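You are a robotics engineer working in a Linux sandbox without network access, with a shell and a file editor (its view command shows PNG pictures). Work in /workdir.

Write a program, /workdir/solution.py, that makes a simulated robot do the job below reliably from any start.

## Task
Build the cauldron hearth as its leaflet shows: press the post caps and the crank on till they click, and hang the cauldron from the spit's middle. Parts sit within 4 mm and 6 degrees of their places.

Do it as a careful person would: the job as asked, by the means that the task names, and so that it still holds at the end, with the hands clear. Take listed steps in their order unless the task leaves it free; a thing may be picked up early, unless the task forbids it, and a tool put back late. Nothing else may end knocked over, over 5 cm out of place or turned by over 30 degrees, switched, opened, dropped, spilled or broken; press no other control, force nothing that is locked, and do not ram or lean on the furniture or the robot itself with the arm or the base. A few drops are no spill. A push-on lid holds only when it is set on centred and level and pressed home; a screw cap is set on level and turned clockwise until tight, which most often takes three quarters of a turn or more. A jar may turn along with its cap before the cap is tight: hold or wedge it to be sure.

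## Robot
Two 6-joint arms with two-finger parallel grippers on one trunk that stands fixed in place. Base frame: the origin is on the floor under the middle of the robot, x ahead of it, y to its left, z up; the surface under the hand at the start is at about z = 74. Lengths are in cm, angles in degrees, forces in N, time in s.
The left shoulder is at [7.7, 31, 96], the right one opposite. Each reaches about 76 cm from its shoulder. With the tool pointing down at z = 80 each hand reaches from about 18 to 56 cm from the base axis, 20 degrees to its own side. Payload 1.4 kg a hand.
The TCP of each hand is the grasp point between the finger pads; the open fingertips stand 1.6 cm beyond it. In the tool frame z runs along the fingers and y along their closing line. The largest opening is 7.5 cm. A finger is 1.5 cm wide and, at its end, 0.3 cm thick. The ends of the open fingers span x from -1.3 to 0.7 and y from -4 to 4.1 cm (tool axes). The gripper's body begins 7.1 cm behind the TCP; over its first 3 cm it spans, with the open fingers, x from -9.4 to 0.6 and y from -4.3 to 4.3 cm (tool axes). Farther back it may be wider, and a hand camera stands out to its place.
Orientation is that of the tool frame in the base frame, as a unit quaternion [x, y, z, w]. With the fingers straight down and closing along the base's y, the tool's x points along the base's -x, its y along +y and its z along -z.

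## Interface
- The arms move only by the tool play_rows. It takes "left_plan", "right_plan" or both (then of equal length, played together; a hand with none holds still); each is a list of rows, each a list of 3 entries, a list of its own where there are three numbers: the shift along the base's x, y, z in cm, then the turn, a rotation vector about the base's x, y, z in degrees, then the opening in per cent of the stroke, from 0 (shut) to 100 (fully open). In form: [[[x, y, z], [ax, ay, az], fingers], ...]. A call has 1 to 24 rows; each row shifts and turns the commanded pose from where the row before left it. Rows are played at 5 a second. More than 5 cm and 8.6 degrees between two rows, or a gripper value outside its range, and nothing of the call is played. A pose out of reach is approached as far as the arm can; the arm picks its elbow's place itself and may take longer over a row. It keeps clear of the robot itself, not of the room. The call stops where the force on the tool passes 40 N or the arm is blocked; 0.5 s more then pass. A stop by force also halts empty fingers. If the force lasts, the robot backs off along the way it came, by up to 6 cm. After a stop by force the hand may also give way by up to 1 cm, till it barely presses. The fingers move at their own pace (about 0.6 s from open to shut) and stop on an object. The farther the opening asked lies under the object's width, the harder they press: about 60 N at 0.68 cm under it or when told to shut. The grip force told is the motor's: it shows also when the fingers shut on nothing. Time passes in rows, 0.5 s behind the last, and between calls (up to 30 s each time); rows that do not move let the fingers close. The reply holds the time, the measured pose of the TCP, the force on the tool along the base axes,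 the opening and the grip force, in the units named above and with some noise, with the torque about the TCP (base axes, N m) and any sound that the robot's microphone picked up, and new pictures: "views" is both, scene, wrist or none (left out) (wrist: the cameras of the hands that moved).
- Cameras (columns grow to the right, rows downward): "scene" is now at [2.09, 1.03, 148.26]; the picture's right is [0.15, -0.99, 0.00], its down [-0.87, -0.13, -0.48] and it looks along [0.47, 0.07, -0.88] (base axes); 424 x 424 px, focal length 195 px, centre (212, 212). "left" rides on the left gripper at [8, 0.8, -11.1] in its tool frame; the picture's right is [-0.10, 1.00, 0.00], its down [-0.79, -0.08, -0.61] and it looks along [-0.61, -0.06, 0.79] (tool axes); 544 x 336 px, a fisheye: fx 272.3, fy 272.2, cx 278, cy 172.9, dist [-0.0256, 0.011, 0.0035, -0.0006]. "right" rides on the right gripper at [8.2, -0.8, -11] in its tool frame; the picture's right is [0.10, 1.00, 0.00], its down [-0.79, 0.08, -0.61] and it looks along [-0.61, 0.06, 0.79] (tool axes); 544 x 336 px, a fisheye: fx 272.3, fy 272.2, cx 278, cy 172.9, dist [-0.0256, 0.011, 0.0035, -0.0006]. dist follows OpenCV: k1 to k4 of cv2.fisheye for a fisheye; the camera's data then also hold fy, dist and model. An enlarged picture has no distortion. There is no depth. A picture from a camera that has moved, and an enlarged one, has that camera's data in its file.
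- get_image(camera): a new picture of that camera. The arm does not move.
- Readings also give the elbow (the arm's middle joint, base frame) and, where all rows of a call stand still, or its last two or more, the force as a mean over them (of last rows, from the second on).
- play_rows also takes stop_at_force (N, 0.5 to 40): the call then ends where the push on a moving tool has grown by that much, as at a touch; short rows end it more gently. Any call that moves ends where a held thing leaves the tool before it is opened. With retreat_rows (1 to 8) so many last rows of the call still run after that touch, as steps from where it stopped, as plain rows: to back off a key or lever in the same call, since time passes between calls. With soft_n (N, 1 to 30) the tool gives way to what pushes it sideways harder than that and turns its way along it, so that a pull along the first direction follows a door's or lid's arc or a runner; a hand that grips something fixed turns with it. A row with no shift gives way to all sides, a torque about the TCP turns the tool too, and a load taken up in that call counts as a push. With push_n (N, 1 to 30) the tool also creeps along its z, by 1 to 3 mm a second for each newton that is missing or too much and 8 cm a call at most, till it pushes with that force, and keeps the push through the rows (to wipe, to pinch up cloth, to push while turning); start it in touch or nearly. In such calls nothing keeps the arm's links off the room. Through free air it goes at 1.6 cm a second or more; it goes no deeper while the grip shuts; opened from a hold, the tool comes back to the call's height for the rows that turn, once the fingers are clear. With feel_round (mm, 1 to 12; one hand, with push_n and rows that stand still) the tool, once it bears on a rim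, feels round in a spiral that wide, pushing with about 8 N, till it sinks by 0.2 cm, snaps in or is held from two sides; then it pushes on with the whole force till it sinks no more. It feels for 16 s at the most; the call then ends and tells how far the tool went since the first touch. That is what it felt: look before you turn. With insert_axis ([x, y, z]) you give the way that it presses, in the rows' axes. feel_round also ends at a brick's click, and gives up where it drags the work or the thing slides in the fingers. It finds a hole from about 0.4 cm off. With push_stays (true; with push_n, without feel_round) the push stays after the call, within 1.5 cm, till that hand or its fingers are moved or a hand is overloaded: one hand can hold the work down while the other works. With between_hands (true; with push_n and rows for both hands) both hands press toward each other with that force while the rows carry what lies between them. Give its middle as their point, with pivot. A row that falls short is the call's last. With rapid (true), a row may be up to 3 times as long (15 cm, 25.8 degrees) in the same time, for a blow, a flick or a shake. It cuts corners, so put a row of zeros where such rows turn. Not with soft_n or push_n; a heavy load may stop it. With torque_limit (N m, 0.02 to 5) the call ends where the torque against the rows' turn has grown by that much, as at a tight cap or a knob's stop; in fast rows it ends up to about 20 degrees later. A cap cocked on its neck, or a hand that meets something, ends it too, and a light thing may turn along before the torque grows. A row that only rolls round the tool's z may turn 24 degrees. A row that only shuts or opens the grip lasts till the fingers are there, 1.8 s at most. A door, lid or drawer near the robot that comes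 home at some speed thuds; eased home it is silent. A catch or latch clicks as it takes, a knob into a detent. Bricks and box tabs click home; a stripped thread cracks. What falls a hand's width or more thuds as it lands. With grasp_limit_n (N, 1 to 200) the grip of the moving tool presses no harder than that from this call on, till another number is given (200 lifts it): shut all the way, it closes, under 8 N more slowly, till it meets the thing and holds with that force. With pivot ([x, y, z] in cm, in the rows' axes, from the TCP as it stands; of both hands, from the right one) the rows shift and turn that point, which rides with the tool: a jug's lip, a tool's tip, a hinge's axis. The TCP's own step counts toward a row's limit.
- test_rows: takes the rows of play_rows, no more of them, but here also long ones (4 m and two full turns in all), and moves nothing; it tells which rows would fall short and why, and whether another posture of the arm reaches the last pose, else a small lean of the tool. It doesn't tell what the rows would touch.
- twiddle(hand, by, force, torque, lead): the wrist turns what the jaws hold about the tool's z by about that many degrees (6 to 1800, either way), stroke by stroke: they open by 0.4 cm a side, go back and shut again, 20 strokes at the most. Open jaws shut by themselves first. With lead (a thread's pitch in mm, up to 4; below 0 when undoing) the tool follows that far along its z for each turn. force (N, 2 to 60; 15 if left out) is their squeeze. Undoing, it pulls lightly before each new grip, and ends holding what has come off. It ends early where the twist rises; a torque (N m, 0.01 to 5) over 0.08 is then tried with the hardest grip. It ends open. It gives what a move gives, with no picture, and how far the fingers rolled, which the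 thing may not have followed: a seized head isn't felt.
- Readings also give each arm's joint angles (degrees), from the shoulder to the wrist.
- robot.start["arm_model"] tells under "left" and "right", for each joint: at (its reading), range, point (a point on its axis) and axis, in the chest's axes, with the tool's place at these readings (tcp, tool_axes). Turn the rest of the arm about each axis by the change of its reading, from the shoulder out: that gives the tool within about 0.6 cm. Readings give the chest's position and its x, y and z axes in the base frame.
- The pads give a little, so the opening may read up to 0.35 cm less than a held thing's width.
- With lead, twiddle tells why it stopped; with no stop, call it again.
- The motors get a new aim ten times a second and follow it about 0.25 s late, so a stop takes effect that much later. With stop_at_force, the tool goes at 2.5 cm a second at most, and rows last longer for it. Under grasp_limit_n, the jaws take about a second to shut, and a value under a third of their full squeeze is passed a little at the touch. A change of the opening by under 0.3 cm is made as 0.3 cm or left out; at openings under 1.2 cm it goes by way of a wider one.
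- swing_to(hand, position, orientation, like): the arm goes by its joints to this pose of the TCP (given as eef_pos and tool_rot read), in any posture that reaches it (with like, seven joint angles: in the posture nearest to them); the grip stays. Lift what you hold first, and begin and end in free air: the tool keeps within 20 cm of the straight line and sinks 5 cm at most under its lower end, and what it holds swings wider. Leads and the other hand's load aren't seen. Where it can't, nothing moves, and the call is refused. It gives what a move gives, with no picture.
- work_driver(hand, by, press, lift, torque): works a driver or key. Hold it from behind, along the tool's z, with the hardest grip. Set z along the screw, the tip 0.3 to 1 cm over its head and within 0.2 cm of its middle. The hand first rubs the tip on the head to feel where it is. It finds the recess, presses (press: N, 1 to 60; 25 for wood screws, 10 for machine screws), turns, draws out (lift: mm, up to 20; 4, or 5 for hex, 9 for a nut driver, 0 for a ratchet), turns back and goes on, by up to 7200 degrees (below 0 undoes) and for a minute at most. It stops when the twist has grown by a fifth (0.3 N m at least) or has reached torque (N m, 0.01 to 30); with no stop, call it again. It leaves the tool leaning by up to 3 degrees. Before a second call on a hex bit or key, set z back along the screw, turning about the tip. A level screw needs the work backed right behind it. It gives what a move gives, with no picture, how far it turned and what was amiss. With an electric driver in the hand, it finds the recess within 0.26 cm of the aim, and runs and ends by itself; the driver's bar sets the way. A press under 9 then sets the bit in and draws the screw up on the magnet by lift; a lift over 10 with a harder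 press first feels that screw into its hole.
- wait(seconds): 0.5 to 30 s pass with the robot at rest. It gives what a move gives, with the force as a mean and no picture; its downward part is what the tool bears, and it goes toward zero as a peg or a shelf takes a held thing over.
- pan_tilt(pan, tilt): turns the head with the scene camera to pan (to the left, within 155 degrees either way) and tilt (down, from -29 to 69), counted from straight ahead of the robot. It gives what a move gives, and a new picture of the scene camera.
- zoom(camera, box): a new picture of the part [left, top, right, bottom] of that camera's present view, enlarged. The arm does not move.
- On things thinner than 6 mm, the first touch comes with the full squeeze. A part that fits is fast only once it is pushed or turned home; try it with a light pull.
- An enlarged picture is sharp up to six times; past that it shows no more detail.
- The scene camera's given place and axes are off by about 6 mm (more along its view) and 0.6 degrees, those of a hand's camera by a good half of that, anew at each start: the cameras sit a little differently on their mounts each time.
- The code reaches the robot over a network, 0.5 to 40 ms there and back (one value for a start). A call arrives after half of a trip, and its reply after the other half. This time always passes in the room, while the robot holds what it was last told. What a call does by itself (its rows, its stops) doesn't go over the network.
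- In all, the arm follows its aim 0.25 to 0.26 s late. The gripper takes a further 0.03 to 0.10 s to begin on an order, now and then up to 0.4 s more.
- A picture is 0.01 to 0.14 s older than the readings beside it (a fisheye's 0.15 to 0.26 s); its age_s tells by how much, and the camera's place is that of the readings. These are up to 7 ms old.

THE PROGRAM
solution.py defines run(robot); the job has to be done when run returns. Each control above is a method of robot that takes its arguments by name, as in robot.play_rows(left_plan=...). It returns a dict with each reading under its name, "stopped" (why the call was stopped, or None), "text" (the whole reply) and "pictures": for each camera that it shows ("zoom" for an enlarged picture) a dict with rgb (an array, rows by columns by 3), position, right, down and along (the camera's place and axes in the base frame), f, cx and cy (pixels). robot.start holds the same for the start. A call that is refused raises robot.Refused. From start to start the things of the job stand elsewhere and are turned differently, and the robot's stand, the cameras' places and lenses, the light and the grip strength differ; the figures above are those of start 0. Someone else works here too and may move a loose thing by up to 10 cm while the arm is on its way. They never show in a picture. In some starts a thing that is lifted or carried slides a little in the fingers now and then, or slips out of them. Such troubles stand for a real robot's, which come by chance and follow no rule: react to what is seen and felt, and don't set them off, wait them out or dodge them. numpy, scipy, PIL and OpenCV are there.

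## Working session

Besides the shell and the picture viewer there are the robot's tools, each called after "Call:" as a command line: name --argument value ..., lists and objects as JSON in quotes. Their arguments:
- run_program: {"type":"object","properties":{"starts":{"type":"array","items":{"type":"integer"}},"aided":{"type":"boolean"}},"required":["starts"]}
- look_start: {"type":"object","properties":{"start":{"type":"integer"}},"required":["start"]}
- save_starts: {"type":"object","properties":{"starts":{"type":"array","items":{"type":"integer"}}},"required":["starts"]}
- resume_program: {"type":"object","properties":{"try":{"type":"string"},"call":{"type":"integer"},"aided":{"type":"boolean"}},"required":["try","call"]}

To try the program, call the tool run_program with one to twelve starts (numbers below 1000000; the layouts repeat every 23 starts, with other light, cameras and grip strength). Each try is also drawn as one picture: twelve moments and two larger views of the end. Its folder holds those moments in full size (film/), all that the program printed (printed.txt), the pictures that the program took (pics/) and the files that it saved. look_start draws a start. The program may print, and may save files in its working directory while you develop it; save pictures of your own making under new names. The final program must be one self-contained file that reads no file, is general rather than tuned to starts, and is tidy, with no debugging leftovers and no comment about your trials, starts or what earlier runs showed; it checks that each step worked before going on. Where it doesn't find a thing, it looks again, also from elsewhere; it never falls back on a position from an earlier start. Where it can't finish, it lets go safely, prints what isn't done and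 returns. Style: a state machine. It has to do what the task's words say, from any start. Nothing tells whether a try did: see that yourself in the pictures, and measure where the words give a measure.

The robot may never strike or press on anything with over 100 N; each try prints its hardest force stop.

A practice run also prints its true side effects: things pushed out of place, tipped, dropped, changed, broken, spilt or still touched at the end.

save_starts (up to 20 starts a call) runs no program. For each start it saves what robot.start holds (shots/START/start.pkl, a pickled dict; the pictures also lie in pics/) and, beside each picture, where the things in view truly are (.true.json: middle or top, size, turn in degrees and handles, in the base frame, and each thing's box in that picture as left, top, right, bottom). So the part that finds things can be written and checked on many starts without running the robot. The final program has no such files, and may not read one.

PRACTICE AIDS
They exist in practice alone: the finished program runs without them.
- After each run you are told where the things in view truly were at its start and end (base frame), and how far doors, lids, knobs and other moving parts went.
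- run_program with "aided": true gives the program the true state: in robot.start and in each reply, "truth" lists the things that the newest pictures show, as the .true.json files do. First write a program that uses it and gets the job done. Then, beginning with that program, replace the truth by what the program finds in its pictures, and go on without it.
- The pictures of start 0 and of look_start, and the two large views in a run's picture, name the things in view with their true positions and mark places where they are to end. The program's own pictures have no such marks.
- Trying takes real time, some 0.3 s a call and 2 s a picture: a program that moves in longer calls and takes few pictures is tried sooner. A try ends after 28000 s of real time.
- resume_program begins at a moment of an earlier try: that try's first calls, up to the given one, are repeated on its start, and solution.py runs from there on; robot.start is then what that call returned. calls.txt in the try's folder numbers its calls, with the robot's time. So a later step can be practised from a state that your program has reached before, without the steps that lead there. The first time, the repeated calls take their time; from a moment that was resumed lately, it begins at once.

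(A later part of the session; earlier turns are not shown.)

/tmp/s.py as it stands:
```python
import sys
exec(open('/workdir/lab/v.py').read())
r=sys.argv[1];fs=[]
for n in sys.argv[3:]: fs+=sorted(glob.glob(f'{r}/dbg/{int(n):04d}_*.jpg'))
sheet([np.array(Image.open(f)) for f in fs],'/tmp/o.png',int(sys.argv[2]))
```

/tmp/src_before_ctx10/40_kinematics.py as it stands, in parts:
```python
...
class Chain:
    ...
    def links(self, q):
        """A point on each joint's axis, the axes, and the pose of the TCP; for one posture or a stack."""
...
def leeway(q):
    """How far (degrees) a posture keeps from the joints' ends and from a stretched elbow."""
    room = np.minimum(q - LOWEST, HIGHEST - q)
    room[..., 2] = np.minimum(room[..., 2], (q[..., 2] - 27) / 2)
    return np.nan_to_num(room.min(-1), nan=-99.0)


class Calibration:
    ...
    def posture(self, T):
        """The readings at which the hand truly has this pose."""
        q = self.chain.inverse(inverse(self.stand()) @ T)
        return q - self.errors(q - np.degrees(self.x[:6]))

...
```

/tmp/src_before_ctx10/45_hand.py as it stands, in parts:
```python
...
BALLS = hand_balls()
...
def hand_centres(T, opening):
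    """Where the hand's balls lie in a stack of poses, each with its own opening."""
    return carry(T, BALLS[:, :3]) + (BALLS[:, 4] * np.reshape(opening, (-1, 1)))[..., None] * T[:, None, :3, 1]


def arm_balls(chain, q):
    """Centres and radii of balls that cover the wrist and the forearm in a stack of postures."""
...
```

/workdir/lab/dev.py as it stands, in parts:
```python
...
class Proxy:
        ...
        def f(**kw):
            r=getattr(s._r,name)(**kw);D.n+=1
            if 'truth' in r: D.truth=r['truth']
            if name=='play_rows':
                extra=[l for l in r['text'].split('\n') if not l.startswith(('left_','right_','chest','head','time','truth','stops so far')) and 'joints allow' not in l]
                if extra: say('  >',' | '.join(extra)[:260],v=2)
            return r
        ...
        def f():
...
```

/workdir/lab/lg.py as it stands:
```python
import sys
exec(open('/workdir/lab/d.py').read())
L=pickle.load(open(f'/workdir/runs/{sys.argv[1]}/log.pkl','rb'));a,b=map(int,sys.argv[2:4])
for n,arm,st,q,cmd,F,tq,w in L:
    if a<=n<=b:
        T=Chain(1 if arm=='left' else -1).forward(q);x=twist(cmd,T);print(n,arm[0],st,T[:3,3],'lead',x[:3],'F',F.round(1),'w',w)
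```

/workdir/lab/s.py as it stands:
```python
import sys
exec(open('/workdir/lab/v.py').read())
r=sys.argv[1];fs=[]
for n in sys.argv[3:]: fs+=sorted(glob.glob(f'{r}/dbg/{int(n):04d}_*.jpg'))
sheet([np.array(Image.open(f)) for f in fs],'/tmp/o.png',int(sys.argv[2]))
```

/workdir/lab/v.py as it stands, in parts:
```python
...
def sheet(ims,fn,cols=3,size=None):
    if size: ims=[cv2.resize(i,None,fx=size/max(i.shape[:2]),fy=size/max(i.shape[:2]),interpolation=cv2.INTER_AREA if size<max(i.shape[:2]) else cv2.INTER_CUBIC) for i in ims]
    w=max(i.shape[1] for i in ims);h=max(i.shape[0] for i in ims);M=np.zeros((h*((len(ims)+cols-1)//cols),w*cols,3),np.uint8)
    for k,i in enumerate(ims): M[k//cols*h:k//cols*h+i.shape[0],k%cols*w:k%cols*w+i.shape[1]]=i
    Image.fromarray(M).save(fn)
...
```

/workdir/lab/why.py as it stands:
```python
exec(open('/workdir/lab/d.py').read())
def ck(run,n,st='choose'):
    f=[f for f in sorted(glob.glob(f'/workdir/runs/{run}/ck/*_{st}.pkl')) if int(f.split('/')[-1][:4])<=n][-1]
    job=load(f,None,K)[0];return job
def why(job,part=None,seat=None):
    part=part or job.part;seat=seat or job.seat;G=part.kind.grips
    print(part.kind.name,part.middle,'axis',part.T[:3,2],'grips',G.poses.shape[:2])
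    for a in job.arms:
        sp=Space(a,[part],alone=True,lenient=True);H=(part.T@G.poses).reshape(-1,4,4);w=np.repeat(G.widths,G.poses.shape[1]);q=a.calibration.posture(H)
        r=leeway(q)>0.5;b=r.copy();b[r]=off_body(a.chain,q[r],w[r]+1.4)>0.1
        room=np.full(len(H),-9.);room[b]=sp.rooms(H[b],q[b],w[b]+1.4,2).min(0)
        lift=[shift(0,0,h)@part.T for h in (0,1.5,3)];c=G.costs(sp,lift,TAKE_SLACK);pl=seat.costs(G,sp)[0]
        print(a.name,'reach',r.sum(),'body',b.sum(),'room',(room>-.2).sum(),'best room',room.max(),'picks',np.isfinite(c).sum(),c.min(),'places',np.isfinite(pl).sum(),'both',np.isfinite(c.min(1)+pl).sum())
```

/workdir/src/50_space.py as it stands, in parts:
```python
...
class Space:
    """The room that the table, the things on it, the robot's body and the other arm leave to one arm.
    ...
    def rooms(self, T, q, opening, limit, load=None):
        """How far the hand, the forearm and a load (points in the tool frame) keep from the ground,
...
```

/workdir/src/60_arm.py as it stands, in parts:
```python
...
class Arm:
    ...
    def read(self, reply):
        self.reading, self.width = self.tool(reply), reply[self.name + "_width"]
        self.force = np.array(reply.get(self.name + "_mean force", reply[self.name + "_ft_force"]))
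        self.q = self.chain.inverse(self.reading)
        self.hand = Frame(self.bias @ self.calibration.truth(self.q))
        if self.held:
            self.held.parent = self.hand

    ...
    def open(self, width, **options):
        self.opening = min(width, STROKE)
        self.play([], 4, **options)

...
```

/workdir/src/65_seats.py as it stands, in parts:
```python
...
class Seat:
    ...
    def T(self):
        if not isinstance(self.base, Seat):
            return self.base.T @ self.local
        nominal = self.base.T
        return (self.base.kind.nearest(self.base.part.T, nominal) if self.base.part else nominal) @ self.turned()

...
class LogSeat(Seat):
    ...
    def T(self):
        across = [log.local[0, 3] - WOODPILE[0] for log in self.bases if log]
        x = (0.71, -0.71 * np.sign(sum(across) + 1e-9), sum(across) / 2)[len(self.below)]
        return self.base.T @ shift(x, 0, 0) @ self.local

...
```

Call:
run_program --starts '[100,102,103,115,116,117,118,119]' --aided true

```text
start 100: the program ran to its end; ended at 1444 s after 821 calls; force stops 0; side effects: none; picture: runs/037_start100/film.png
truly, at the start (base frame, cm): flame light middle [25.6, 20.8, 76.8], turned 81.0 degrees; fire ring middle [38.8, 28.7, 75.6], turned 14.0 degrees; forked post middle [51.1, 27.0, 83.0], turned -90.0 degrees; forked post middle [51.1, 21.2, 83.0], turned 0.0 degrees; spit bar middle [39.8, -33.0, 76.5], turned -90.0 degrees; big spit gear middle [50.3, -26.9, 77.4], turned -180.0 degrees; little spit gear middle [50.3, -21.4, 76.6], turned 180.0 degrees; hook cauldron middle [50.3, 15.0, 79.9], turned -70.0 degrees; fire log middle [29.5, 6.5, 75.6], turned 179.0 degrees; fire log middle [29.5, -3.0, 75.6], turned 179.0 degrees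; fire log middle [29.5, -12.5, 75.6], turned 179.0 degrees; little pumpkin middle [21.3, -22.0, 75.9], turned 48.0 degrees; little toadstool middle [29.0, -28.9, 77.4], turned -4.0 degrees; post cap middle [35.9, 36.0, 75.1], turned -84.0 degrees; post cap middle [33.5, 12.8, 76.0], turned 24.0 degrees; spit crank middle [42.2, -24.0, 75.7], turned 0.0 degrees
truly, at the end (base frame, cm): flame light middle [46.0, -2.9, 78.4], turned 137.0 degrees; fire ring middle [46.0, -2.9, 77.8], turned 45.0 degrees; forked post middle [46.1, -10.4, 83.6], turned -90.0 degrees; forked post middle [46.1, 4.6, 83.6], turned -90.0 degrees; spit bar middle [46.0, -3.2, 90.1], turned 0.0 degrees; big spit gear middle [46.0, -11.9, 90.0], turned 180.0 degrees; little spit gear middle [46.0, -12.8, 90.0], turned 180.0 degrees; hook cauldron middle [46.1, -2.7, 85.9], turned -90.0 degrees; fire log middle [39.6, 3.5, 77.8], turned 114.0 degrees; fire log middle [38.1, 3.6, 77.8], turned 0.0 degrees; fire log middle [38.9, 3.6, 78.9], turned 178.0 degrees; little pumpkin middle [38.9, -11.9, 77.8], turned -54.0 degrees; little toadstool middle [38.5, -5.9, 78.0], turned -30.0 degrees; post cap middle [46.1, -10.4, 91.9], turned 90.0 degrees; post cap middle [46.1, 4.6, 91.9], turned 90.0 degrees; spit crank middle [46.0, -15.3, 88.7], turned 179.0 degrees
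821 the hearth is built

start 102: the program ran to its end; ended at 1125 s after 530 calls; force stops 0; side effects: none; picture: runs/037_start102/film.png
truly, at the start (base frame, cm): flame light middle [42.2, 20.7, 76.8], turned -131.0 degrees; fire ring middle [39.5, 32.3, 75.2], turned -85.0 degrees; forked post middle [51.1, 27.0, 83.0], turned -90.0 degrees; forked post middle [51.1, 21.2, 83.0], turned 0.0 degrees; spit bar middle [39.8, -33.0, 76.5], turned -90.0 degrees; big spit gear middle [50.3, -26.9, 77.4], turned 180.0 degrees; little spit gear middle [50.3, -21.4, 76.6], turned 180.0 degrees; hook cauldron middle [50.3, 15.0, 79.9], turned -70.0 degrees; fire log middle [29.5, 6.5, 75.6], turned 178.0 degrees; fire log middle [29.5, -3.0, 75.6], turned 177.0 degrees; fire log middle [29.5, -12.5, 75.6], turned 177.0 degrees; little pumpkin middle [33.0, -25.9, 77.2], turned 114.0 degrees; little toadstool middle [54.1, -32.1, 77.4], turned 161.0 degrees; post cap middle [31.0, 40.1, 75.1], turned 113.0 degrees; post cap middle [56.0, 7.2, 75.8], turned -107.0 degrees; spit crank middle [42.2, -24.0, 75.7], turned 0.0 degrees
truly, at the end (base frame, cm): flame light middle [46.0, -3.0, 78.4], turned -115.0 degrees; fire ring middle [46.0, -3.1, 77.8], turned 150.0 degrees; forked post middle [46.1, -10.5, 83.6], turned -90.0 degrees; forked post middle [46.1, 4.5, 83.6], turned -90.0 degrees; spit bar middle [46.0, -3.3, 90.1], turned 0.0 degrees; big spit gear middle [50.3, -26.9, 77.4], turned 180.0 degrees; little spit gear middle [50.3, -21.4, 76.6], turned 180.0 degrees; hook cauldron middle [50.3, 15.0, 79.9], turned -70.0 degrees; fire log middle [39.6, 3.5, 77.8], turned 0.0 degrees; fire log middle [38.2, 3.6, 77.8], turned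 6.0 degrees; fire log middle [38.9, 3.5, 78.9], turned 90.0 degrees; little pumpkin middle [38.9, -12.0, 77.8], turned 97.0 degrees; little toadstool middle [38.5, -6.0, 78.0], turned -150.0 degrees; post cap middle [31.0, 40.1, 75.1], turned 113.0 degrees; post cap middle [58.8, 2.7, 75.1], turned -144.0 degrees; spit crank middle [42.2, -24.0, 75.7], turned 0.0 degrees
435 setback: the cap isn't where it was
450 setback: no grip suits the cap
461 setback: no grip suits the cap
474 setback: no grip suits the cap
487 setback: no grip suits the cap
498 setback: no grip suits the cap
511 setback: no grip suits the cap
524 setback: no grip suits the cap
530 not done: cap, cap, big gear, little gear, crank, cauldron

start 103: the program ran to its end; ended at 1671 s after 888 calls; force stops 0; side effects: none; picture: runs/037_start103/film.png
truly, at the start (base frame, cm): flame light middle [33.3, 22.0, 76.8], turned -86.0 degrees; fire ring middle [52.9, 36.2, 74.7], turned -129.0 degrees; forked post middle [56.1, 27.0, 83.0], turned -90.0 degrees; forked post middle [56.1, 21.2, 83.0], turned 0.0 degrees; spit bar middle [44.8, -33.0, 76.5], turned -90.0 degrees; big spit gear middle [55.3, -26.9, 77.4], turned 180.0 degrees; little spit gear middle [55.3, -21.4, 76.6], turned 180.0 degrees; hook cauldron middle [55.3, 15.0, 79.9], turned -70.0 degrees; fire log middle [34.5, 6.5, 75.6], turned 177.0 degrees; fire log middle [34.5, -3.0, 75.6], turned 177.0 degrees; fire log middle [34.5, -12.5, 75.6], turned 177.0 degrees; little pumpkin middle [40.3, -20.9, 77.2], turned 127.0 degrees; little toadstool middle [27.8, -30.4, 75.0], turned 158.0 degrees; post cap middle [38.4, 14.6, 76.0], turned 7.0 degrees; spit crank middle [47.2, -24.0, 75.7], turned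 0.0 degrees; cauldron hearth board middle [45.3, -3.0, 75.4], turned -90.0 degrees
truly, at the end (base frame, cm): flame light middle [51.1, -3.0, 78.4], turned -44.0 degrees; fire ring middle [51.1, -3.1, 77.8], turned 135.0 degrees; forked post middle [51.1, -10.5, 83.6], turned -90.0 degrees; forked post middle [51.1, 4.5, 83.6], turned -90.0 degrees; spit bar middle [51.1, -3.4, 90.1], turned 10.0 degrees; big spit gear middle [51.2, -12.1, 90.0], turned -180.0 degrees; little spit gear middle [51.2, -13.0, 90.0], turned -180.0 degrees; hook cauldron middle [51.1, -3.0, 85.9], turned -90.0 degrees; fire log middle [44.7, 3.5, 77.8], turned 40.0 degrees; fire log middle [43.2, 3.5, 77.8], turned 17.0 degrees; fire log middle [43.9, 3.6, 78.9], turned -96.0 degrees; little pumpkin middle [43.9, -12.0, 77.8], turned -173.0 degrees; little toadstool middle [43.5, -6.0, 78.0], turned -52.0 degrees; post cap middle [51.1, -10.5, 91.9], turned -90.0 degrees; post cap middle [51.1, 4.4, 91.9], turned 90.0 degrees; spit crank middle [51.2, -15.5, 88.7], turned 1.0 degrees
233 setback: the log isn't where it was
306 setback: the fingers missed the toadstool
314 setback: the toadstool isn't where it was
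317 setback: no way leads there
320 setback: no way leads there
323 setback: no way leads there
326 setback: no way leads there
329 setback: no way leads there
664 setback: a pose is out of reach
888 the hearth is built

start 115: the program ran to its end; ended at 1417 s after 784 calls; force stops 0; side effects: none; picture: runs/037_start115/film.png
truly, at the start (base frame, cm): flame light middle [38.9, 18.5, 76.8], turned 100.0 degrees; fire ring middle [55.4, 43.7, 74.7], turned 94.0 degrees; forked post middle [56.1, 32.0, 83.0], turned -90.0 degrees; forked post middle [56.1, 26.2, 83.0], turned 0.0 degrees; spit bar middle [44.8, -28.0, 76.5], turned -90.0 degrees; big spit gear middle [55.3, -21.9, 77.4], turned 180.0 degrees; little spit gear middle [55.3, -16.4, 76.6], turned 180.0 degrees; hook cauldron middle [49.8, 20.9, 79.9], turned -131.0 degrees; fire log middle [34.5, 11.5, 75.6], turned 177.0 degrees; fire log middle [34.5, 2.0, 75.6], turned 177.0 degrees; fire log middle [34.5, -7.5, 75.6], turned 177.0 degrees; little pumpkin middle [34.0, -21.5, 77.2], turned -6.0 degrees; little toadstool middle [61.9, -28.7, 75.4], turned -86.0 degrees; post cap middle [32.5, 34.4, 76.0], turned -19.0 degrees; post cap middle [61.1, 27.2, 75.8], turned 142.0 degrees; spit crank middle [47.2, -19.0, 75.7], turned 0.0 degrees
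truly, at the end (base frame, cm): flame light middle [51.1, 2.0, 78.4], turned 139.0 degrees; fire ring middle [51.2, 2.0, 77.8], turned 29.0 degrees; forked post middle [51.1, -5.5, 83.6], turned -90.0 degrees; forked post middle [51.0, 9.5, 83.6], turned -90.0 degrees; spit bar middle [51.1, 1.7, 90.1], turned 0.0 degrees; big spit gear middle [51.1, -7.0, 90.0], turned -180.0 degrees; little spit gear middle [51.1, -7.8, 90.0], turned -180.0 degrees; hook cauldron middle [51.1, 2.0, 85.9], turned -89.0 degrees; fire log middle [44.6, 8.5, 77.8], turned 0.0 degrees; fire log middle [43.1, 8.4, 77.8], turned 27.0 degrees; fire log middle [43.9, 8.5, 78.9], turned 90.0 degrees; little pumpkin middle [43.8, -7.0, 77.8], turned 68.0 degrees; little toadstool middle [43.4, -1.0, 78.0], turned -119.0 degrees; post cap middle [51.1, -5.5, 91.9], turned -90.0 degrees; post cap middle [51.0, 9.5, 91.9], turned 91.0 degrees; spit crank middle [51.1, -10.3, 88.7], turned 177.0 degrees
576 setback: the fingers missed the little gear
784 the hearth is built

start 116: the program ran to its end; ended at 2799 s after 1342 calls; force stops 0; side effects: none; picture: runs/037_start116/film.png
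truly, at the start (base frame, cm): flame light middle [61.5, 23.1, 76.4], turned 106.0 degrees; fire ring middle [41.3, 40.8, 74.7], turned -39.0 degrees; forked post middle [56.1, 27.0, 83.0], turned -90.0 degrees; forked post middle [56.1, 21.2, 83.0], turned 0.0 degrees; spit bar middle [44.8, -33.0, 76.5], turned -90.0 degrees; big spit gear middle [55.3, -26.9, 77.4], turned 180.0 degrees; little spit gear middle [55.3, -21.4, 76.6], turned 180.0 degrees; hook cauldron middle [42.5, 23.7, 79.9], turned 179.0 degrees; fire log middle [34.5, 6.5, 75.6], turned 179.0 degrees; fire log middle [34.5, -3.0, 75.6], turned 179.0 degrees; fire log middle [34.5, -12.5, 75.6], turned 179.0 degrees; little pumpkin middle [31.6, 14.0, 77.2], turned 121.0 degrees; little toadstool middle [40.7, -19.2, 77.4], turned -74.0 degrees; post cap middle [38.0, 30.9, 75.7], turned 130.0 degrees; post cap middle [29.2, 20.1, 75.6], turned -93.0 degrees; spit crank middle [47.2, -24.0, 75.7], turned 0.0 degrees
truly, at the end (base frame, cm): flame light middle [51.1, -3.0, 78.4], turned -11.0 degrees; fire ring middle [51.0, -3.1, 77.8], turned -15.0 degrees; forked post middle [51.1, 4.5, 83.6], turned -90.0 degrees; forked post middle [51.1, -10.5, 83.6], turned 90.0 degrees; spit bar middle [51.1, -3.4, 90.1], turned 0.0 degrees; big spit gear middle [51.2, -12.1, 90.0], turned -180.0 degrees; little spit gear middle [51.2, -12.9, 90.0], turned -180.0 degrees; hook cauldron middle [51.1, -3.0, 85.9], turned -90.0 degrees; fire log middle [44.7, 3.5, 77.8], turned 0.0 degrees; fire log middle [43.2, 3.5, 77.8], turned 0.0 degrees; fire log middle [43.9, 3.6, 78.9], turned 118.0 degrees; little pumpkin middle [43.9, -12.0, 77.8], turned 97.0 degrees; little toadstool middle [43.6,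 -6.0, 78.0], turned -26.0 degrees; post cap middle [51.1, -10.5, 91.9], turned 90.0 degrees; post cap middle [51.1, 4.5, 91.9], turned -89.0 degrees; spit crank middle [51.2, -15.4, 88.7], turned 1.0 degrees
147 setback: stopped in row 4 (left hand): the held thing left the tool; the commanded pose is now the measured one
178 setback: no way leads there
563 setback: the cap can't be put on as it is held
659 setback: the cap hasn't gone on
691 setback: the cap hasn't clicked
760 setback: a pose is out of reach
783 setback: the little gear is slipping from the fingers
967 setback: the little gear isn't to be found
1130 setback: the little gear doesn't sit right
1342 the hearth is built

start 117: the program ran to its end; ended at 1731 s after 969 calls; force stops 0; side effects: none; picture: runs/037_start117/film.png
truly, at the start (base frame, cm): flame light middle [33.4, 23.5, 76.8], turned 179.0 degrees; fire ring middle [63.9, 41.0, 74.7], turned 43.0 degrees; forked post middle [56.1, 37.0, 83.0], turned -90.0 degrees; forked post middle [56.1, 31.2, 83.0], turned 0.0 degrees; spit bar middle [44.8, -23.0, 76.5], turned -90.0 degrees; big spit gear middle [55.3, -16.9, 77.4], turned 180.0 degrees; little spit gear middle [55.3, -11.4, 76.6], turned 180.0 degrees; hook cauldron middle [40.3, 26.7, 79.9], turned 78.0 degrees; fire log middle [34.5, 16.5, 75.6], turned 176.0 degrees; fire log middle [34.5, 7.0, 75.6], turned 176.0 degrees; fire log middle [34.5, -2.5, 75.6], turned 176.0 degrees; little pumpkin middle [32.8, -10.6, 77.2], turned -132.0 degrees; little toadstool middle [40.8, -17.8, 77.4], turned 93.0 degrees; post cap middle [42.0, 35.8, 76.0], turned 6.0 degrees; post cap middle [27.2, 29.6, 74.8], turned 171.0 degrees; spit crank middle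 [47.2, -14.0, 75.7], turned 0.0 degrees
truly, at the end (base frame, cm): flame light middle [51.0, 7.0, 78.4], turned -140.0 degrees; fire ring middle [51.0, 6.9, 77.8], turned 60.0 degrees; forked post middle [51.0, -0.5, 83.6], turned -90.0 degrees; forked post middle [51.0, 14.5, 83.6], turned -90.0 degrees; spit bar middle [51.0, 6.7, 90.1], turned 0.0 degrees; big spit gear middle [51.1, -2.0, 90.0], turned -180.0 degrees; little spit gear middle [51.1, -2.8, 90.0], turned -180.0 degrees; hook cauldron middle [51.0, 7.2, 85.9], turned -90.0 degrees; fire log middle [44.6, 13.4, 77.8], turned 46.0 degrees; fire log middle [43.1, 13.5, 77.8], turned 22.0 degrees; fire log middle [43.8, 13.4, 78.9], turned 87.0 degrees; little pumpkin middle [43.8, -2.0, 77.8], turned -143.0 degrees; little toadstool middle [43.4, 4.0, 78.0], turned 90.0 degrees; post cap middle [51.0, 14.5, 91.9], turned -90.0 degrees; post cap middle [51.0, -0.5, 91.9], turned -89.0 degrees; spit crank middle [51.0, -5.3, 88.7], turned 178.0 degrees
480 setback: the fingers missed the cap
503 setback: the cap can't be put on as it is held
570 setback: stopped in row 5 (right hand): the arm was blocked; the commanded pose is now the measured one
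616 setback: stopped in row 5 (right hand): the arm was blocked; the commanded pose is now the measured one
677 setback: the cap hasn't clicked
969 the hearth is built

start 118: the program ran to its end; ended at 1354 s after 777 calls; force stops 0; side effects: none; picture: runs/037_start118/film.png
truly, at the start (base frame, cm): flame light middle [54.4, 20.9, 76.8], turned -25.0 degrees; fire ring middle [29.8, 44.9, 75.6], turned 95.0 degrees; forked post middle [51.1, 42.0, 83.0], turned -90.0 degrees; forked post middle [51.1, 36.2, 83.0], turned 0.0 degrees; spit bar middle [39.8, -18.0, 76.5], turned -90.0 degrees; big spit gear middle [50.3, -11.9, 77.4], turned 180.0 degrees; little spit gear middle [50.3, -6.4, 76.6], turned 180.0 degrees; hook cauldron middle [29.7, 29.2, 79.9], turned -87.0 degrees; fire log middle [29.5, 21.5, 75.6], turned 178.0 degrees; fire log middle [29.5, 12.0, 75.6], turned 178.0 degrees; fire log middle [29.5, 2.5, 75.6], turned 178.0 degrees; little pumpkin middle [30.4, -9.9, 77.2], turned -91.0 degrees; little toadstool middle [39.1, -14.2, 77.4], turned 7.0 degrees; post cap middle [54.6, 49.5, 75.1], turned 95.0 degrees; post cap middle [54.7, 37.6, 76.0], turned 114.0 degrees; spit crank middle [42.2, -9.0, 75.7], turned 0.0 degrees
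truly, at the end (base frame, cm): flame light middle [46.1, 11.9, 78.4], turned -36.0 degrees; fire ring middle [46.1, 11.8, 77.8], turned -45.0 degrees; forked post middle [46.1, 4.5, 83.6], turned -90.0 degrees; forked post middle [46.1, 19.5, 83.6], turned -90.0 degrees; spit bar middle [46.2, 11.5, 90.1], turned 0.0 degrees; big spit gear middle [46.1, 2.8, 90.0], turned 180.0 degrees; little spit gear middle [46.1, 2.0, 90.0], turned 180.0 degrees; hook cauldron middle [46.2, 12.1, 85.9], turned -91.0 degrees; fire log middle [39.7, 18.4, 77.8], turned -180.0 degrees; fire log middle [38.2, 18.4, 77.8], turned 6.0 degrees; fire log middle [38.9, 18.4, 78.9], turned -180.0 degrees; little pumpkin middle [38.9, 3.0, 77.8], turned -142.0 degrees; little toadstool middle [38.5, 9.0, 78.0], turned -17.0 degrees; post cap middle [46.1, 4.5, 91.9], turned 90.0 degrees; post cap middle [46.1, 19.5, 91.9], turned 91.0 degrees; spit crank middle [46.1, -0.5, 88.7], turned 178.0 degrees
777 the hearth is built

start 119: the program ran to its end; ended at 1437 s after 820 calls; force stops 0; side effects: none; picture: runs/037_start119/film.png
truly, at the start (base frame, cm): flame light middle [29.6, 27.9, 76.8], turned 130.0 degrees; fire ring middle [52.8, 45.9, 74.7], turned 58.0 degrees; forked post middle [51.1, 37.0, 83.0], turned -90.0 degrees; forked post middle [51.1, 31.2, 83.0], turned 0.0 degrees; spit bar middle [39.8, -23.0, 76.5], turned -90.0 degrees; big spit gear middle [50.3, -16.9, 77.4], turned 180.0 degrees; little spit gear middle [50.3, -11.4, 76.6], turned 180.0 degrees; hook cauldron middle [44.4, 27.7, 79.9], turned 103.0 degrees; fire log middle [29.5, 16.5, 75.6], turned 177.0 degrees; fire log middle [29.5, 7.0, 75.6], turned 177.0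 degrees; fire log middle [29.5, -2.5, 75.6], turned 176.0 degrees; little pumpkin middle [26.3, -17.0, 77.2], turned 176.0 degrees; little toadstool middle [33.9, -16.7, 77.4], turned -113.0 degrees; post cap middle [37.5, 50.7, 75.1], turned 175.0 degrees; post cap middle [35.6, 23.4, 76.0], turned 20.0 degrees; spit crank middle [42.2, -14.0, 75.7], turned 0.0 degrees
truly, at the end (base frame, cm): flame light middle [46.1, 7.0, 78.4], turned 34.0 degrees; fire ring middle [46.2, 7.1, 77.8], turned 0.0 degrees; forked post middle [46.1, -0.5, 83.6], turned -90.0 degrees; forked post middle [46.1, 14.5, 83.6], turned -90.0 degrees; spit bar middle [46.1, 6.7, 90.1], turned 0.0 degrees; big spit gear middle [46.1, -2.0, 90.0], turned -180.0 degrees; little spit gear middle [46.1, -2.8, 90.0], turned -180.0 degrees; hook cauldron middle [46.1, 7.1, 85.9], turned -90.0 degrees; fire log middle [39.7, 13.4, 77.8], turned 45.0 degrees; fire log middle [38.2, 13.5, 77.8], turned 21.0 degrees; fire log middle [38.9, 13.5, 78.9], turned 87.0 degrees; little pumpkin middle [38.9, -2.0, 77.8], turned -157.0 degrees; little toadstool middle [38.5, 4.0, 78.0], turned -170.0 degrees; post cap middle [46.1, -0.5, 91.9], turned 90.0 degrees; post cap middle [46.1, 14.5, 91.9], turned 89.0 degrees; spit crank middle [46.1, -5.3, 88.7], turned 179.0 degrees
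606 setback: stopped in row 2 (right hand): the held thing left the tool; the commanded pose is now the measured one
820 the hearth is built
```

```bash
cd /workdir; awk '$1>=425 && $1<=465' runs/037_start102/full.txt | cut -c1-140 | head -20; cat > /tmp/m.py <<'EOF'
exec(open('/workdir/lab/why.py').read())
print=__import__("builtins").print
job=ck('037_start102',452,'recover');w=job.world
print(w.leaflet.T[:3,3],w.leaflet.T[:3,1]);why(job)
for p in w.parts:
    if p.kind.name in('post','spit'): p.found=False
why(job)
fs=sorted(glob.glob('/workdir/runs/037_start102/dbg/04[2-5]*.jpg'));print([f[-10:-4] for f in fs])
sheet([np.array(Image.open(f)) for f in fs[-4:]],'/tmp/o.png',4)
EOF
python3 /tmp/m.py
```

```text
425 see spit [0.91 0.85 0.92 0.91] h 0.06 p 0.05 0.5 e [0.08 -0.06 -0.1] tilt 89.4/90 ray 0.2%
426 at [-0.21 0.17 -0.21] [0.8 0. -0.1] F [0.2 -0.1 2.1] w 0.68
426 - push 6s
427 at [-0.1 0.23 -0.11] [0.8 0. -0.1] F [-0. -0.6 0.3] w 0.68
429 - release 3s
430 see spit [0.9 0.84 0.91 0.95] h 0.12 p 0.13 0.2 e [0.07 0.08 -0.04] tilt 90.0/90 ray 0.6%
430 miss [-0.05 0.25 0.12]
430 placed spit miss [-0.05 0.25 0.12] true off [-0.1 0.2 -0.] 737s
430 - choose 0s
430 plan cap left w 2.00 pad [-0.3 0. 1.2] z [0.3 -0.2 -0.9] off 3.00
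435 see cap [1. 0.28] h 0.12 p 0.35 6.0 e [-2.63 4.34 0.78] tilt 32.5/0 ray -22.0%
435 setback: the cap isn't where it was
438 see post [0.91 0.96] h 0.03 p 0.00 0.3 e [-0.04 0.05 0.02] tilt 0.1/0 ray -0.2%
442 see post [0.94 0.98] h 0.07 p 0.01 0.1 e [0.06 0.02 0.01] tilt 0.2/0 ray 0.1%
442 - recover 20s
450 inspect cap True [0.48 0.41] [57.8 2.4 75.] e [-0.32 0.23 -0.13] tilt 145.2/0 ray 0.0%
450 - choose 23s
450 setback: no grip suits the cap
452 see post [0.92 0.96] h 0.02 p 0.01 0.1 e [-0.05 0.05 0.01] tilt 0.2/0 ray -0.2%
456 see post [0.94 0.97] h 0.04 p 0.00 0.1 e [0.04 0.01 0.01] tilt 0.1/0 ray 0.1%
[63.6  -3.91 74.  ] [-0.04  1.   -0.  ]
cap [57.78  2.35 74.97] axis [-0.34  0.46 -0.82] grips (438, 2)
left reach 42 body 42 room 4 best room 0.022948574959167356 picks 0 inf places 132 both 0
right reach 31 body 31 room 0 best room -0.7364056125106737 picks 0 inf places 55 both 0
cap [57.78  2.35 74.97] axis [-0.34  0.46 -0.82] grips (438, 2)
left reach 42 body 42 room 4 best room 0.08653126579707804 picks 0 inf places 132 both 0
right reach 31 body 31 room 0 best room -0.7364056125106737 picks 0 inf places 84 both 0
['0420_0', '0420_1', '0425_0', '0425_1', '0430_0', '0435_0', '0438_0', '0442_0', '0447_0', '0447_1', '0450_0', '0450_1', '0450_2', '0452_0', '0456_0']
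```

```bash
cd /workdir && python3 lab/s.py runs/037_start102 3 435 450 461; grep "inspect cap" runs/037_start102/full.txt | cut -c1-140
```

```text
71 inspect cap True [0.55 0.86] [55.2 6.6 75.7] e [-0.08 -0.03 -0.07] tilt 28.6/29 ray -7.0%
91 inspect cap True [0.67 0.87] [29.7 39.6 75.1] e [-0.59 0.09 0.03] tilt 0.5/0 ray 2.9%
450 inspect cap True [0.48 0.41] [57.8 2.4 75.] e [-0.32 0.23 -0.13] tilt 145.2/0 ray 0.0%
461 inspect cap True [0.52 0.88] [58.1 2.1 75.1] e [-0.03 -0.03 -0.01] tilt 0.7/0 ray -0.0%
474 inspect cap True [0.53 0.86] [58. 2.2 75.1] e [-0.08 0.04 0.04] tilt 0.8/0 ray -0.1%
487 inspect cap True [0.59 0.86] [58. 2.1 75.1] e [-0.11 -0.01 0.02] tilt 0.6/0 ray -0.1%
498 inspect cap True [0.54 0.88] [58. 2.1 75.1] e [-0.08 -0.03 0. ] tilt 1.2/0 ray -0.1%
511 inspect cap True [0.49 0.75] [58. 2.1 75.2] e [-0.08 -0.01 0.05] tilt 0.4/0 ray -0.1%
524 inspect cap True [0.53 0.85] [58. 2.1 75.1] e [-0.12 0.02 0.05] tilt 1.3/0 ray -0.1%
```

View /tmp/o.png

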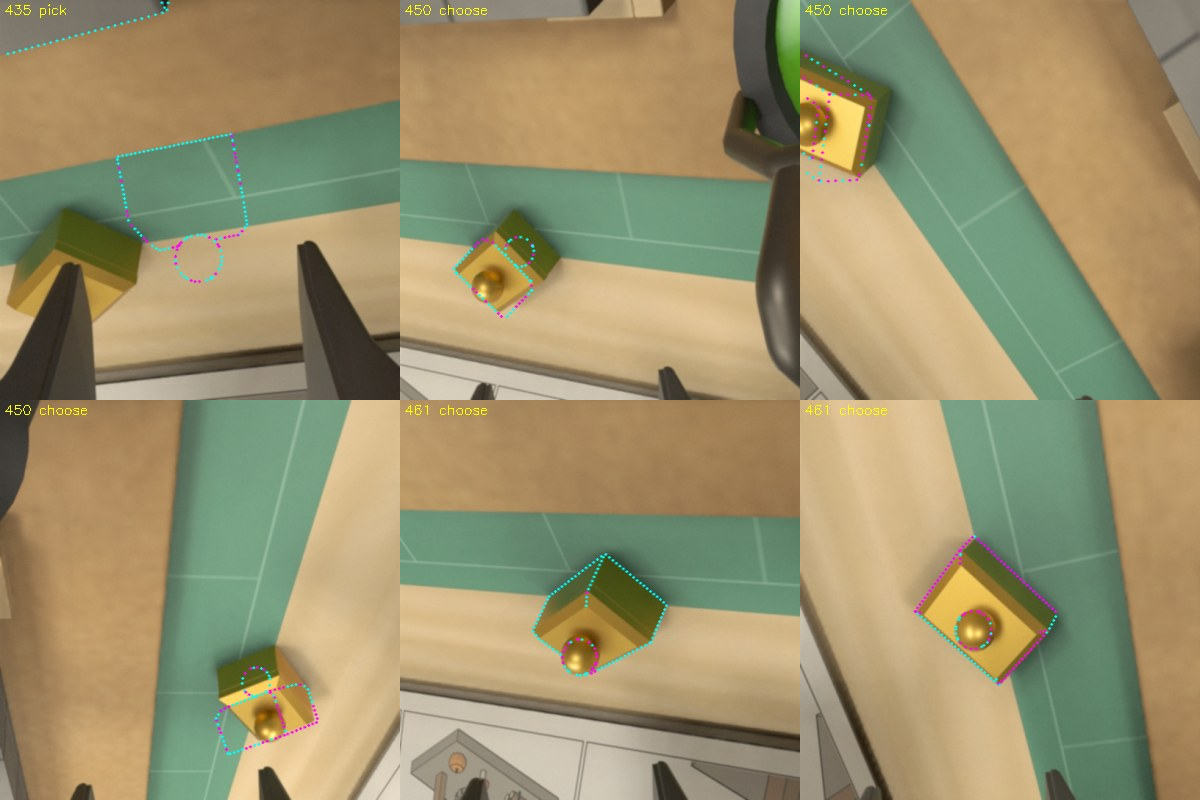

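```bash
cd /workdir && cat > /tmp/m.py <<'EOF'
exec(open('/workdir/lab/why.py').read())
print=__import__("builtins").print
job=ck('037_start102',476,'recover');w=job.world;part=job.part
why(job);G=part.kind.grips
print(part.T[:3,:3].round(2))
for a in job.arms:
    sp=Space(a,[part],alone=True,lenient=True);H=(part.T@G.poses).reshape(-1,4,4);wd=np.repeat(G.widths,G.poses.shape[1]);q=a.calibration.posture(H)
    r=np.flatnonzero(leeway(q)>0.5);R=sp.rooms(H[r],q[r],wd[r]+1.4,2)
    for j in np.argsort(-R.min(0))[:6]:
        i=r[j];links,s=arm_balls(a.chain,q[i][None]);c=np.r_[hand_centres(H[i][None],wd[i]+1.4)[0],links[0]];rad=np.r_[BALLS[:,3],s];d,ix=sp.tree.query(c);k=(d-rad).argmin()
        print(a.name,H[i][:3,2].round(2),H[i][:3,0].round(2),wd[i],R[:,j].round(2),leeway(q[i]).round(),'ball',k-len(BALLS),'near',sp.tree.data[ix[k]].round())
EOF
python3 /tmp/m.py; grep -n "def grips" -B3 -A40 src/30_kit.py | head -90; grep -n '"cap"' -A8 src/30_kit.py
```

```text
cap [58.02  2.16 75.14] axis [0.01 0.   1.  ] grips (438, 2)
left reach 86 body 86 room 0 best room -0.44547581376791356 picks 0 inf places 132 both 0
right reach 36 body 36 room 0 best room -0.580383723415502 picks 0 inf places 55 both 0
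[[ 0.59  0.81  0.01]
 [-0.81  0.59  0.  ]
 [-0.01 -0.01  1.  ]]
left [ 0.44 -0.62 -0.65] [-0.39  0.52 -0.76] 2.0 [-0.45  0.  ] 26.0 ball 0 near [49. 14. 84.]
left [ 0.44 -0.62 -0.65] [-0.39  0.52 -0.76] 2.0 [-0.47  0.  ] 25.0 ball 0 near [49. 14. 84.]
left [ 0.37 -0.52 -0.77] [-0.46  0.62 -0.64] 2.0 [-0.59  0.  ] 18.0 ball -5 near [49. 13. 79.]
left [ 0.28 -0.41 -0.87] [-0.52  0.7  -0.49] 2.0 [-0.62  0.  ] 6.0 ball -4 near [50. 13. 81.]
left [ 0.44 -0.62 -0.65] [-0.39  0.52 -0.76] 2.0 [-0.77  0.  ] 25.0 ball 0 near [49. 14. 84.]
left [ 0.28 -0.41 -0.87] [-0.52  0.7  -0.49] 2.0 [ 0.42 -1.15] 8.0 ball -4 near [50. 15. 82.]
right [ 0.51  0.38 -0.77] [-0.63 -0.45 -0.63] 2.8 [-0.58  0.  ] 19.0 ball -4 near [46. -6. 78.]
right [ 0.39  0.29 -0.87] [-0.71 -0.51 -0.49] 2.8 [-0.61  0.  ] 6.0 ball 4 near [46. -3. 90.]
right [ 0.39  0.29 -0.87] [-0.71 -0.51 -0.49] 2.8 [-0.31 -0.75] 6.0 ball 4 near [46. -3. 90.]
right [ 0.39  0.29 -0.87] [-0.71 -0.51 -0.49] 2.8 [-0.18 -1.  ] 7.0 ball 4 near [46. -3. 90.]
right [ 0.39  0.29 -0.87] [-0.71 -0.51 -0.49] 2.8 [ 0.12 -1.1 ] 7.0 ball 4 near [46. -3. 90.]
right [ 0.39  0.29 -0.87] [-0.71 -0.51 -0.49] 2.8 [ 0.13 -1.24] 8.0 ball 4 near [46. -3. 90.]
147-        self.pinches = pinches
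148-
149-    @cached_property
150:    def grips(self):
151-        return self.grips_at(self.pinches)
152-
153:    def grips_at(self, pinches):
154-        rolls = pose(np.array(spins(10, EY)))
155-        grips = [(pose(turn_onto(EY, line), point) @ roll @ shift(0, 0, -pad), width, drawback + shallow)
156-                 for point, line, width, drawback in pinches for pad, shallow in PADS for roll in rolls]
157-        return Grips(self, *map(np.array, zip(*grips))).workable()
158-
159-    def spun(self, T):
160-        """Pose T, and for a round part the turns of it that its finer features may call for."""
161-        return [T] + [T @ pose(turn(EZ, a)) for a in self.phases if self.round]
162-
163-    def way_up(self, R):
164-        """Which of the rests each of these turns is nearest to."""
165-        return (R[:, 2] @ self.ups.T).argmax(1) % len(self.rests)
166-
167-    def nearest(self, T, like):
168-        """The twin of pose T that is turned most like another pose."""
169-        R = T[:3, :3] @ self.twins
170-        R = R[(R * like[:3, :3]).sum((1, 2)).argmax()]
171-        return pose(turn_onto(like[:3, 2], R[:, 2]) @ like[:3, :3] if self.round else R, T[:3, 3])
172-
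173-    def apart(self, A, B):
174-        """How far (cm) two poses differ, once twins are allowed for."""
175-        marks = self.shape.centre + self.shape.radius / 2 * np.vstack([np.eye(3), -np.eye(3)])
176-        return float(np.linalg.norm(carry(self.nearest(B, A), marks) - carry(A, marks), axis=1).max())
177-
178-
179-def make_kinds():
180-    whirl, half_turns, alone = spins(15), spins(180), [np.eye(3)]
181-    both_ways = whirl + [turn(EX, 180) @ R for R in whirl]
182-    sides = [EX, -EX, EY, -EY]
183-
184-    def across(z, width, drawback=0.0, lines=(EY,), x=0.0):
185-        return [((x, 0, z), line, width, drawback) for line in lines]
186-
187-    def end_for_end(z):
188-        return pose(turn(EX, 180), 2 * z * EZ)
189-
190-    def gear(name, tip, teeth, colour):
191-        width = 2 * tip - 0.16
192-        return Kind(name, gear_shape(tip, teeth, colour), colour, both_ways, [EZ, EY],
193-                    across(0, width) + across(0.4, width, 0.5), np.arange(1, 4) * 90 / teeth)
211:        Kind("cap", cap_shape(), "brass", half_turns,
212-             [EZ] + sides + [(0, 1, -0.68), (0, -1, -0.68), (1, 0, -1.05), (-1, 0, -1.05)],
213-             across(0.7, 2.8, 0, [EX]) + across(0.7, 2.0) + across(1.0, 2.0, 0.5) + across(1.0, 2.8, 0.5, [EX])
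214-             + across(1.85, 0.86, 6, all_round[:6]), flip=end_for_end(0.65)),
215-        gear("big gear", 2.595, 28, "brass"),
216-        gear("little gear", 1.795, 20, "copper"),
217-        Kind("crank", crank_shape(), "red", alone, [EY, -EY, (0.7, 0, 1), (0.4, 0, -1)],
218-             across(-0.55, 1.6, 0, all_round) + across(-2.8, 1.6, 1, all_round, 2.82)),
219-        Kind("cauldron", cauldron_shape(), "brew black", alone,
```

```bash
cd /workdir && awk '$1>=292 && $1<=345' runs/037_start103/full.txt | grep -v guess | cut -c1-140 | head -40; python3 lab/lg.py 037_start103 294 335 | cut -c3-110 | head -30; python3 lab/s.py runs/037_start103 4 296 299 302 311 314 
```

```text
292 - pick 17s
293 see toadstool [0. 0.91] h 0.02 p 0.08 0.9 e [-0.3 -0.12 -0.01] tilt 76.2/77 ray -0.8%
293 - carry 6s
295 see toadstool [0.88 0.95] h 0.08 p 0.06 0.3 e [0.12 0.21 -0.06] tilt 85.5/86 ray 1.3%
299 see toadstool [0. 0.89] h 0.04 p 0.16 0.3 e [0.02 0.15 -0.03] tilt 85.2/86 ray 0.6%
301 see toadstool [0. 0.95] h 0.08 p 0.08 0.1 e [0.08 0.1 -0.02] tilt 85.2/86 ray 0.7%
306 setback: the fingers missed the toadstool
311 - recover 3s
312 see toadstool [0.9 0.91] h 0.07 p 0.10 0.3 e [0.14 0.21 -0.07] tilt 87.5/88 ray 1.4%
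312 - carry 6s
314 see toadstool [0. 0.] h 0.00 p 0.00 0.0 e [-0.09 0.2 -0.03] tilt 84.3/85 ray 0.8%
314 setback: the toadstool isn't where it was
316 - recover 1s
317 see toadstool [0. 0.] h 0.00 p 0.00 0.0 e [-0.1 0.2 -0.03] tilt 84.3/85 ray 0.8%
317 setback: no way leads there
319 - recover 5s
320 see toadstool [0. 0.] h 0.00 p 0.00 0.0 e [-0.13 0.23 0.04] tilt 84.2/85 ray 0.6%
320 setback: no way leads there
322 - recover 6s
323 see toadstool [0. 0.] h 0.00 p 0.00 0.0 e [-0.07 0.26 0.02] tilt 84.2/85 ray 1.0%
323 setback: no way leads there
325 - recover 6s
326 see toadstool [0. 0.] h 0.00 p 0.00 0.0 e [-0.11 0.28 -0. ] tilt 84.0/84 ray 1.1%
326 setback: no way leads there
328 - recover 6s
329 see toadstool [0. 0.] h 0.00 p 0.00 0.0 e [-0.13 0.22 -0.02] tilt 84.0/84 ray 0.9%
329 setback: no way leads there
331 - recover 7s
332 see toadstool [0. 0.] h 0.00 p 0.00 0.0 e [-0.01 0.25 -0. ] tilt 84.0/84 ray 1.2%
337 see toadstool [0.88 0.95] h 0.13 p 0.03 0.2 e [-0.05 -0.13 -0.08] tilt 76.8/77 ray 0.2%
342 - set_down 35s
294 r hand_over [37.6 -6.81 96.37] lead [-0.06 0.09 0.09] F [-1.3 -0.2 -1.1] w 2.50
296 l hand_over [26.26 41.5 101. ] lead [-0.06 -0.13 0.32] F [0.8 0.1 0.3] w 4.07
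297 l hand_over [42.09 18.15 94.67] lead [-8.69 -22.66 1.67] F [1.4 -0.4 0.1] w 4.07
298 l hand_over [33.43 -4.14 96.07] lead [-0.03 -0.37 0.27] F [0.1 1.1 0.6] w 4.07
300 l hand_over [35.81 -5.43 95.96] lead [-0.13 -0.29 0.21] F [-0.7 0.7 0.4] w 4.07
302 l hand_over [36.14 -5.58 95.95] lead [-0.02 -0.29 0.26] F [-1.2 1.4 0.2] w 4.07
303 l hand_over [37.22 -6.04 95.71] lead [0.25 -0.49 0.27] F [-3.5 2. 0.3] w 4.07
304 l hand_over [37.36 -6.12 95.65] lead [0.26 -0.51 0.26] F [-4.2 3. 0.8] w 4.07
305 l hand_over [37.35 -6.22 95.64] lead [0.28 -0.35 0.29] F [-3.2 1.8 0.4] w 1.99
306 l hand_over [37.36 -6.22 95.65] lead [0.27 -0.35 0.28] F [-3.3 1.8 0.3] w 1.99
307 r recover [38.61 -7.24 96.2] lead [-1.07 0.52 0.26] F [2.5 -1.8 -0.7] w 2.50
308 l recover [37.38 -6.25 95.65] lead [0.2 -0.37 0.28] F [-2.7 2.7 0.7] w 1.99
309 l recover [37.51 -6.33 95.54] lead [0.07 -0.29 0.39] F [-1. 0.9 0.2] w 3.40
310 l recover [33.81 -4.79 96.48] lead [-0.22 0.02 0.53] F [0.4 -1. -0.8] w 3.40
311 r recover [38.63 -7.14 96.28] lead [0.06 -0.16 0.15] F [0.4 0. -0.1] w 2.50
313 r hand_over [32.23 7.03 95.67] lead [0.04 0.13 -0.15] F [-1. -0.2 0.] w 2.50
315 r recover [32.23 7.04 95.67] lead [0.04 0.12 -0.15] F [-0.7 -0.5 -0.1] w 2.50
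316 r recover [32.22 7.03 95.67] lead [-0. 0.12 -0.13] F [0.2 -0.2 -0.2] w 2.50
318 r recover [32.2 7.06 95.65] lead [0.02 0.09 -0.11] F [-0.2 -0.4 0.1] w 2.50
319 r recover [32.19 7.06 95.64] lead [-0.02 0.09 -0.12] F [0.1 -0.4 0.2] w 2.50
321 r recover [32.16 7.08 95.62] lead [0.01 0.07 -0.1] F [-0. -0.2 -0.2] w 2.50
322 r recover [32.15 7.09 95.62] lead [-0.01 0.08 -0.08] F [0.4 0.2 -0.2] w 2.50
324 r recover [32.12 7.1 95.58] lead [0.02 0.07 -0.04] F [-0.1 -0.1 0.3] w 2.50
325 r recover [32.12 7.11 95.5] lead [-0.03 0.08 -0.07] F [-0.2 -0.3 -0.1] w 2.50
327 r recover [32.1 7.12 95.49] lead [-0.01 0.07 -0.06] F [-0.2 -0. -0.2] w 2.50
328 r recover [32.1 7.15 95.48] lead [-0.04 0.07 -0.12] F [0.2 0.3 -0.] w 2.50
330 r recover [32.09 7.16 95.46] lead [-0.03 0.06 -0.1] F [-0.4 -0.3 -0.2] w 2.50
331 r recover [32.12 7.18 95.5] lead [-0.06 0.08 -0.11] F [-1.2 -0.7 -0.1] w 2.50
333 l set_down [29.61 -4. 93.72] lead [-3.35 45.36 7.6] F [0.7 -0.6 -0.6] w 3.40
334 l set_down [26.53 16.37 94.06] lead [-0.27 24.99 7.26] F [-0.5 0. -0.6] w 3.40
```

View /tmp/o.png

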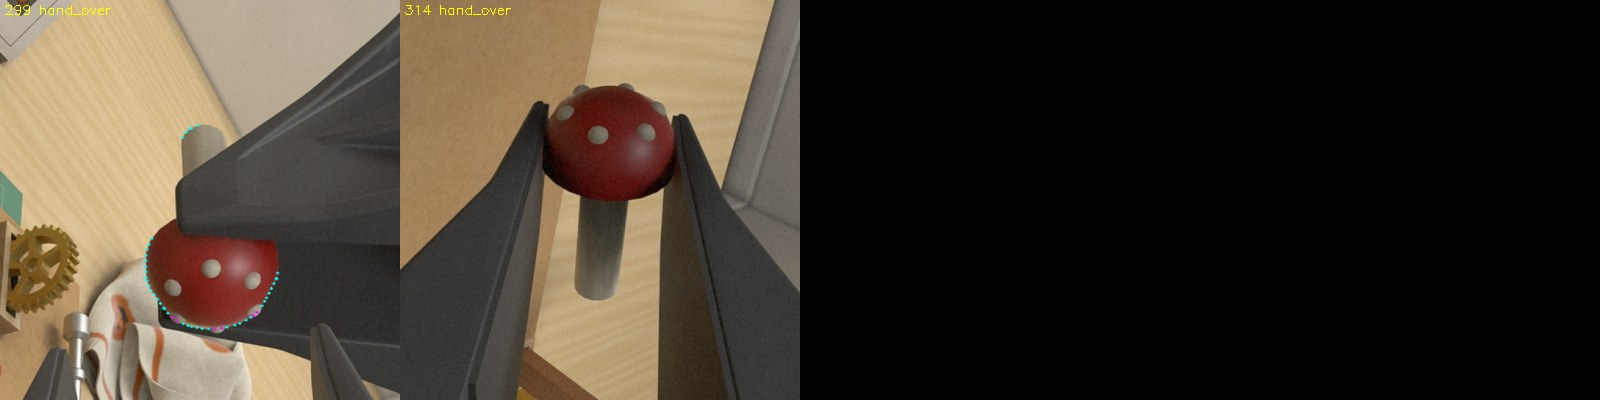

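```bash
cd /workdir && python3 lab/s.py runs/037_start103 5 295 299 301 312 314; cp /tmp/o.png /tmp/o2.png; sed -n 195,226p src/30_kit.py; grep -n "^PADS" -B2 -A2 src/30_kit.py
```

```text
    all_round = [R @ EY for R in spins(30)]
    kinds = [
        Kind("flame", flame_shape(), "white", whirl, [EZ, EX, (1, 0, -0.97)],
             across(1.2, 3.55) + across(1.5, 3.55, 0.5) + across(2.95, 0.9, 4)),
        Kind("ring", ring_shape(), "grey", whirl, [EZ, -EZ],
             across(0.7, 5.75) + across(0.95, 5.75, 0.5) + across(0.75, 1.0, 4, [EX], 2.43), (8, 15, 22)),
        Kind("log", log_shape(), "bark", both_ways, [EX], across(0, 5.4, 0, [EZ]) + across(0, 1.4)),
        Kind("toadstool", toadstool_shape(), "red", whirl, [EZ, (1, 0, 0.24)],
             across(3.72, 2.72) + across(2.6, 1.0, 1.5)),
        Kind("pumpkin", pumpkin_shape(), "orange", whirl, [EZ, (1, 0, 0.5), EX, (1, 0, -0.6), (1, 0, -1.35)],
             across(2.95, 3.35) + across(0.7, 1.0, 2), (11, 22, 34)),
        Kind("post", post_shape(), "wood", half_turns, sides,
             [p for z in np.arange(4, 14.1, 2) for p in across(z, 1.2, z / 3 - 1) + across(z, 2.0, z / 3 - 1, [EX])],
             flip=end_for_end(POST_LENGTH / 2)),
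        Kind("spit", spit_shape(), "steel", whirl, [(1, 0, -0.01)],
             [p for z in (-3.6, -2.2, 2.2, 3.6) for p in across(z, 0.8, abs(z - 1.5) / 4)], flip=end_for_end(-0.5)),
        Kind("cap", cap_shape(), "brass", half_turns,
             [EZ] + sides + [(0, 1, -0.68), (0, -1, -0.68), (1, 0, -1.05), (-1, 0, -1.05)],
             across(0.7, 2.8, 0, [EX]) + across(0.7, 2.0) + across(1.0, 2.0, 0.5) + across(1.0, 2.8, 0.5, [EX])
             + across(1.85, 0.86, 6, all_round[:6]), flip=end_for_end(0.65)),
        gear("big gear", 2.595, 28, "brass"),
        gear("little gear", 1.795, 20, "copper"),
        Kind("crank", crank_shape(), "red", alone, [EY, -EY, (0.7, 0, 1), (0.4, 0, -1)],
             across(-0.55, 1.6, 0, all_round) + across(-2.8, 1.6, 1, all_round, 2.82)),
        Kind("cauldron", cauldron_shape(), "brew black", alone,
             [EZ, (1, 0, -0.3), (-1, 0, -0.3), (0, 1, -0.36), (0, -1, -0.36)],
             across(2.1, 5.62, 0, all_round) + across(4.35, 4.96, 1, all_round)
             + [p for x, z in ((-0.66, 9.32), (-0.55, 9.57), (-0.33, 9.7)) for p in across(z, 0.38, 0, (EY, -EY), x)],
             range(20, 360, 20), pose(turn(EZ, 180)))]
    return {kind.name: kind for kind in kinds}


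10-ALONG_Y = turn(EX, -90)
11-# How far along the pads a part may be held, and the drawback of each.
12:PADS = ((0.4, 0.0), (0.9, 0.4), (1.25, 2.0))
13-
14-
```

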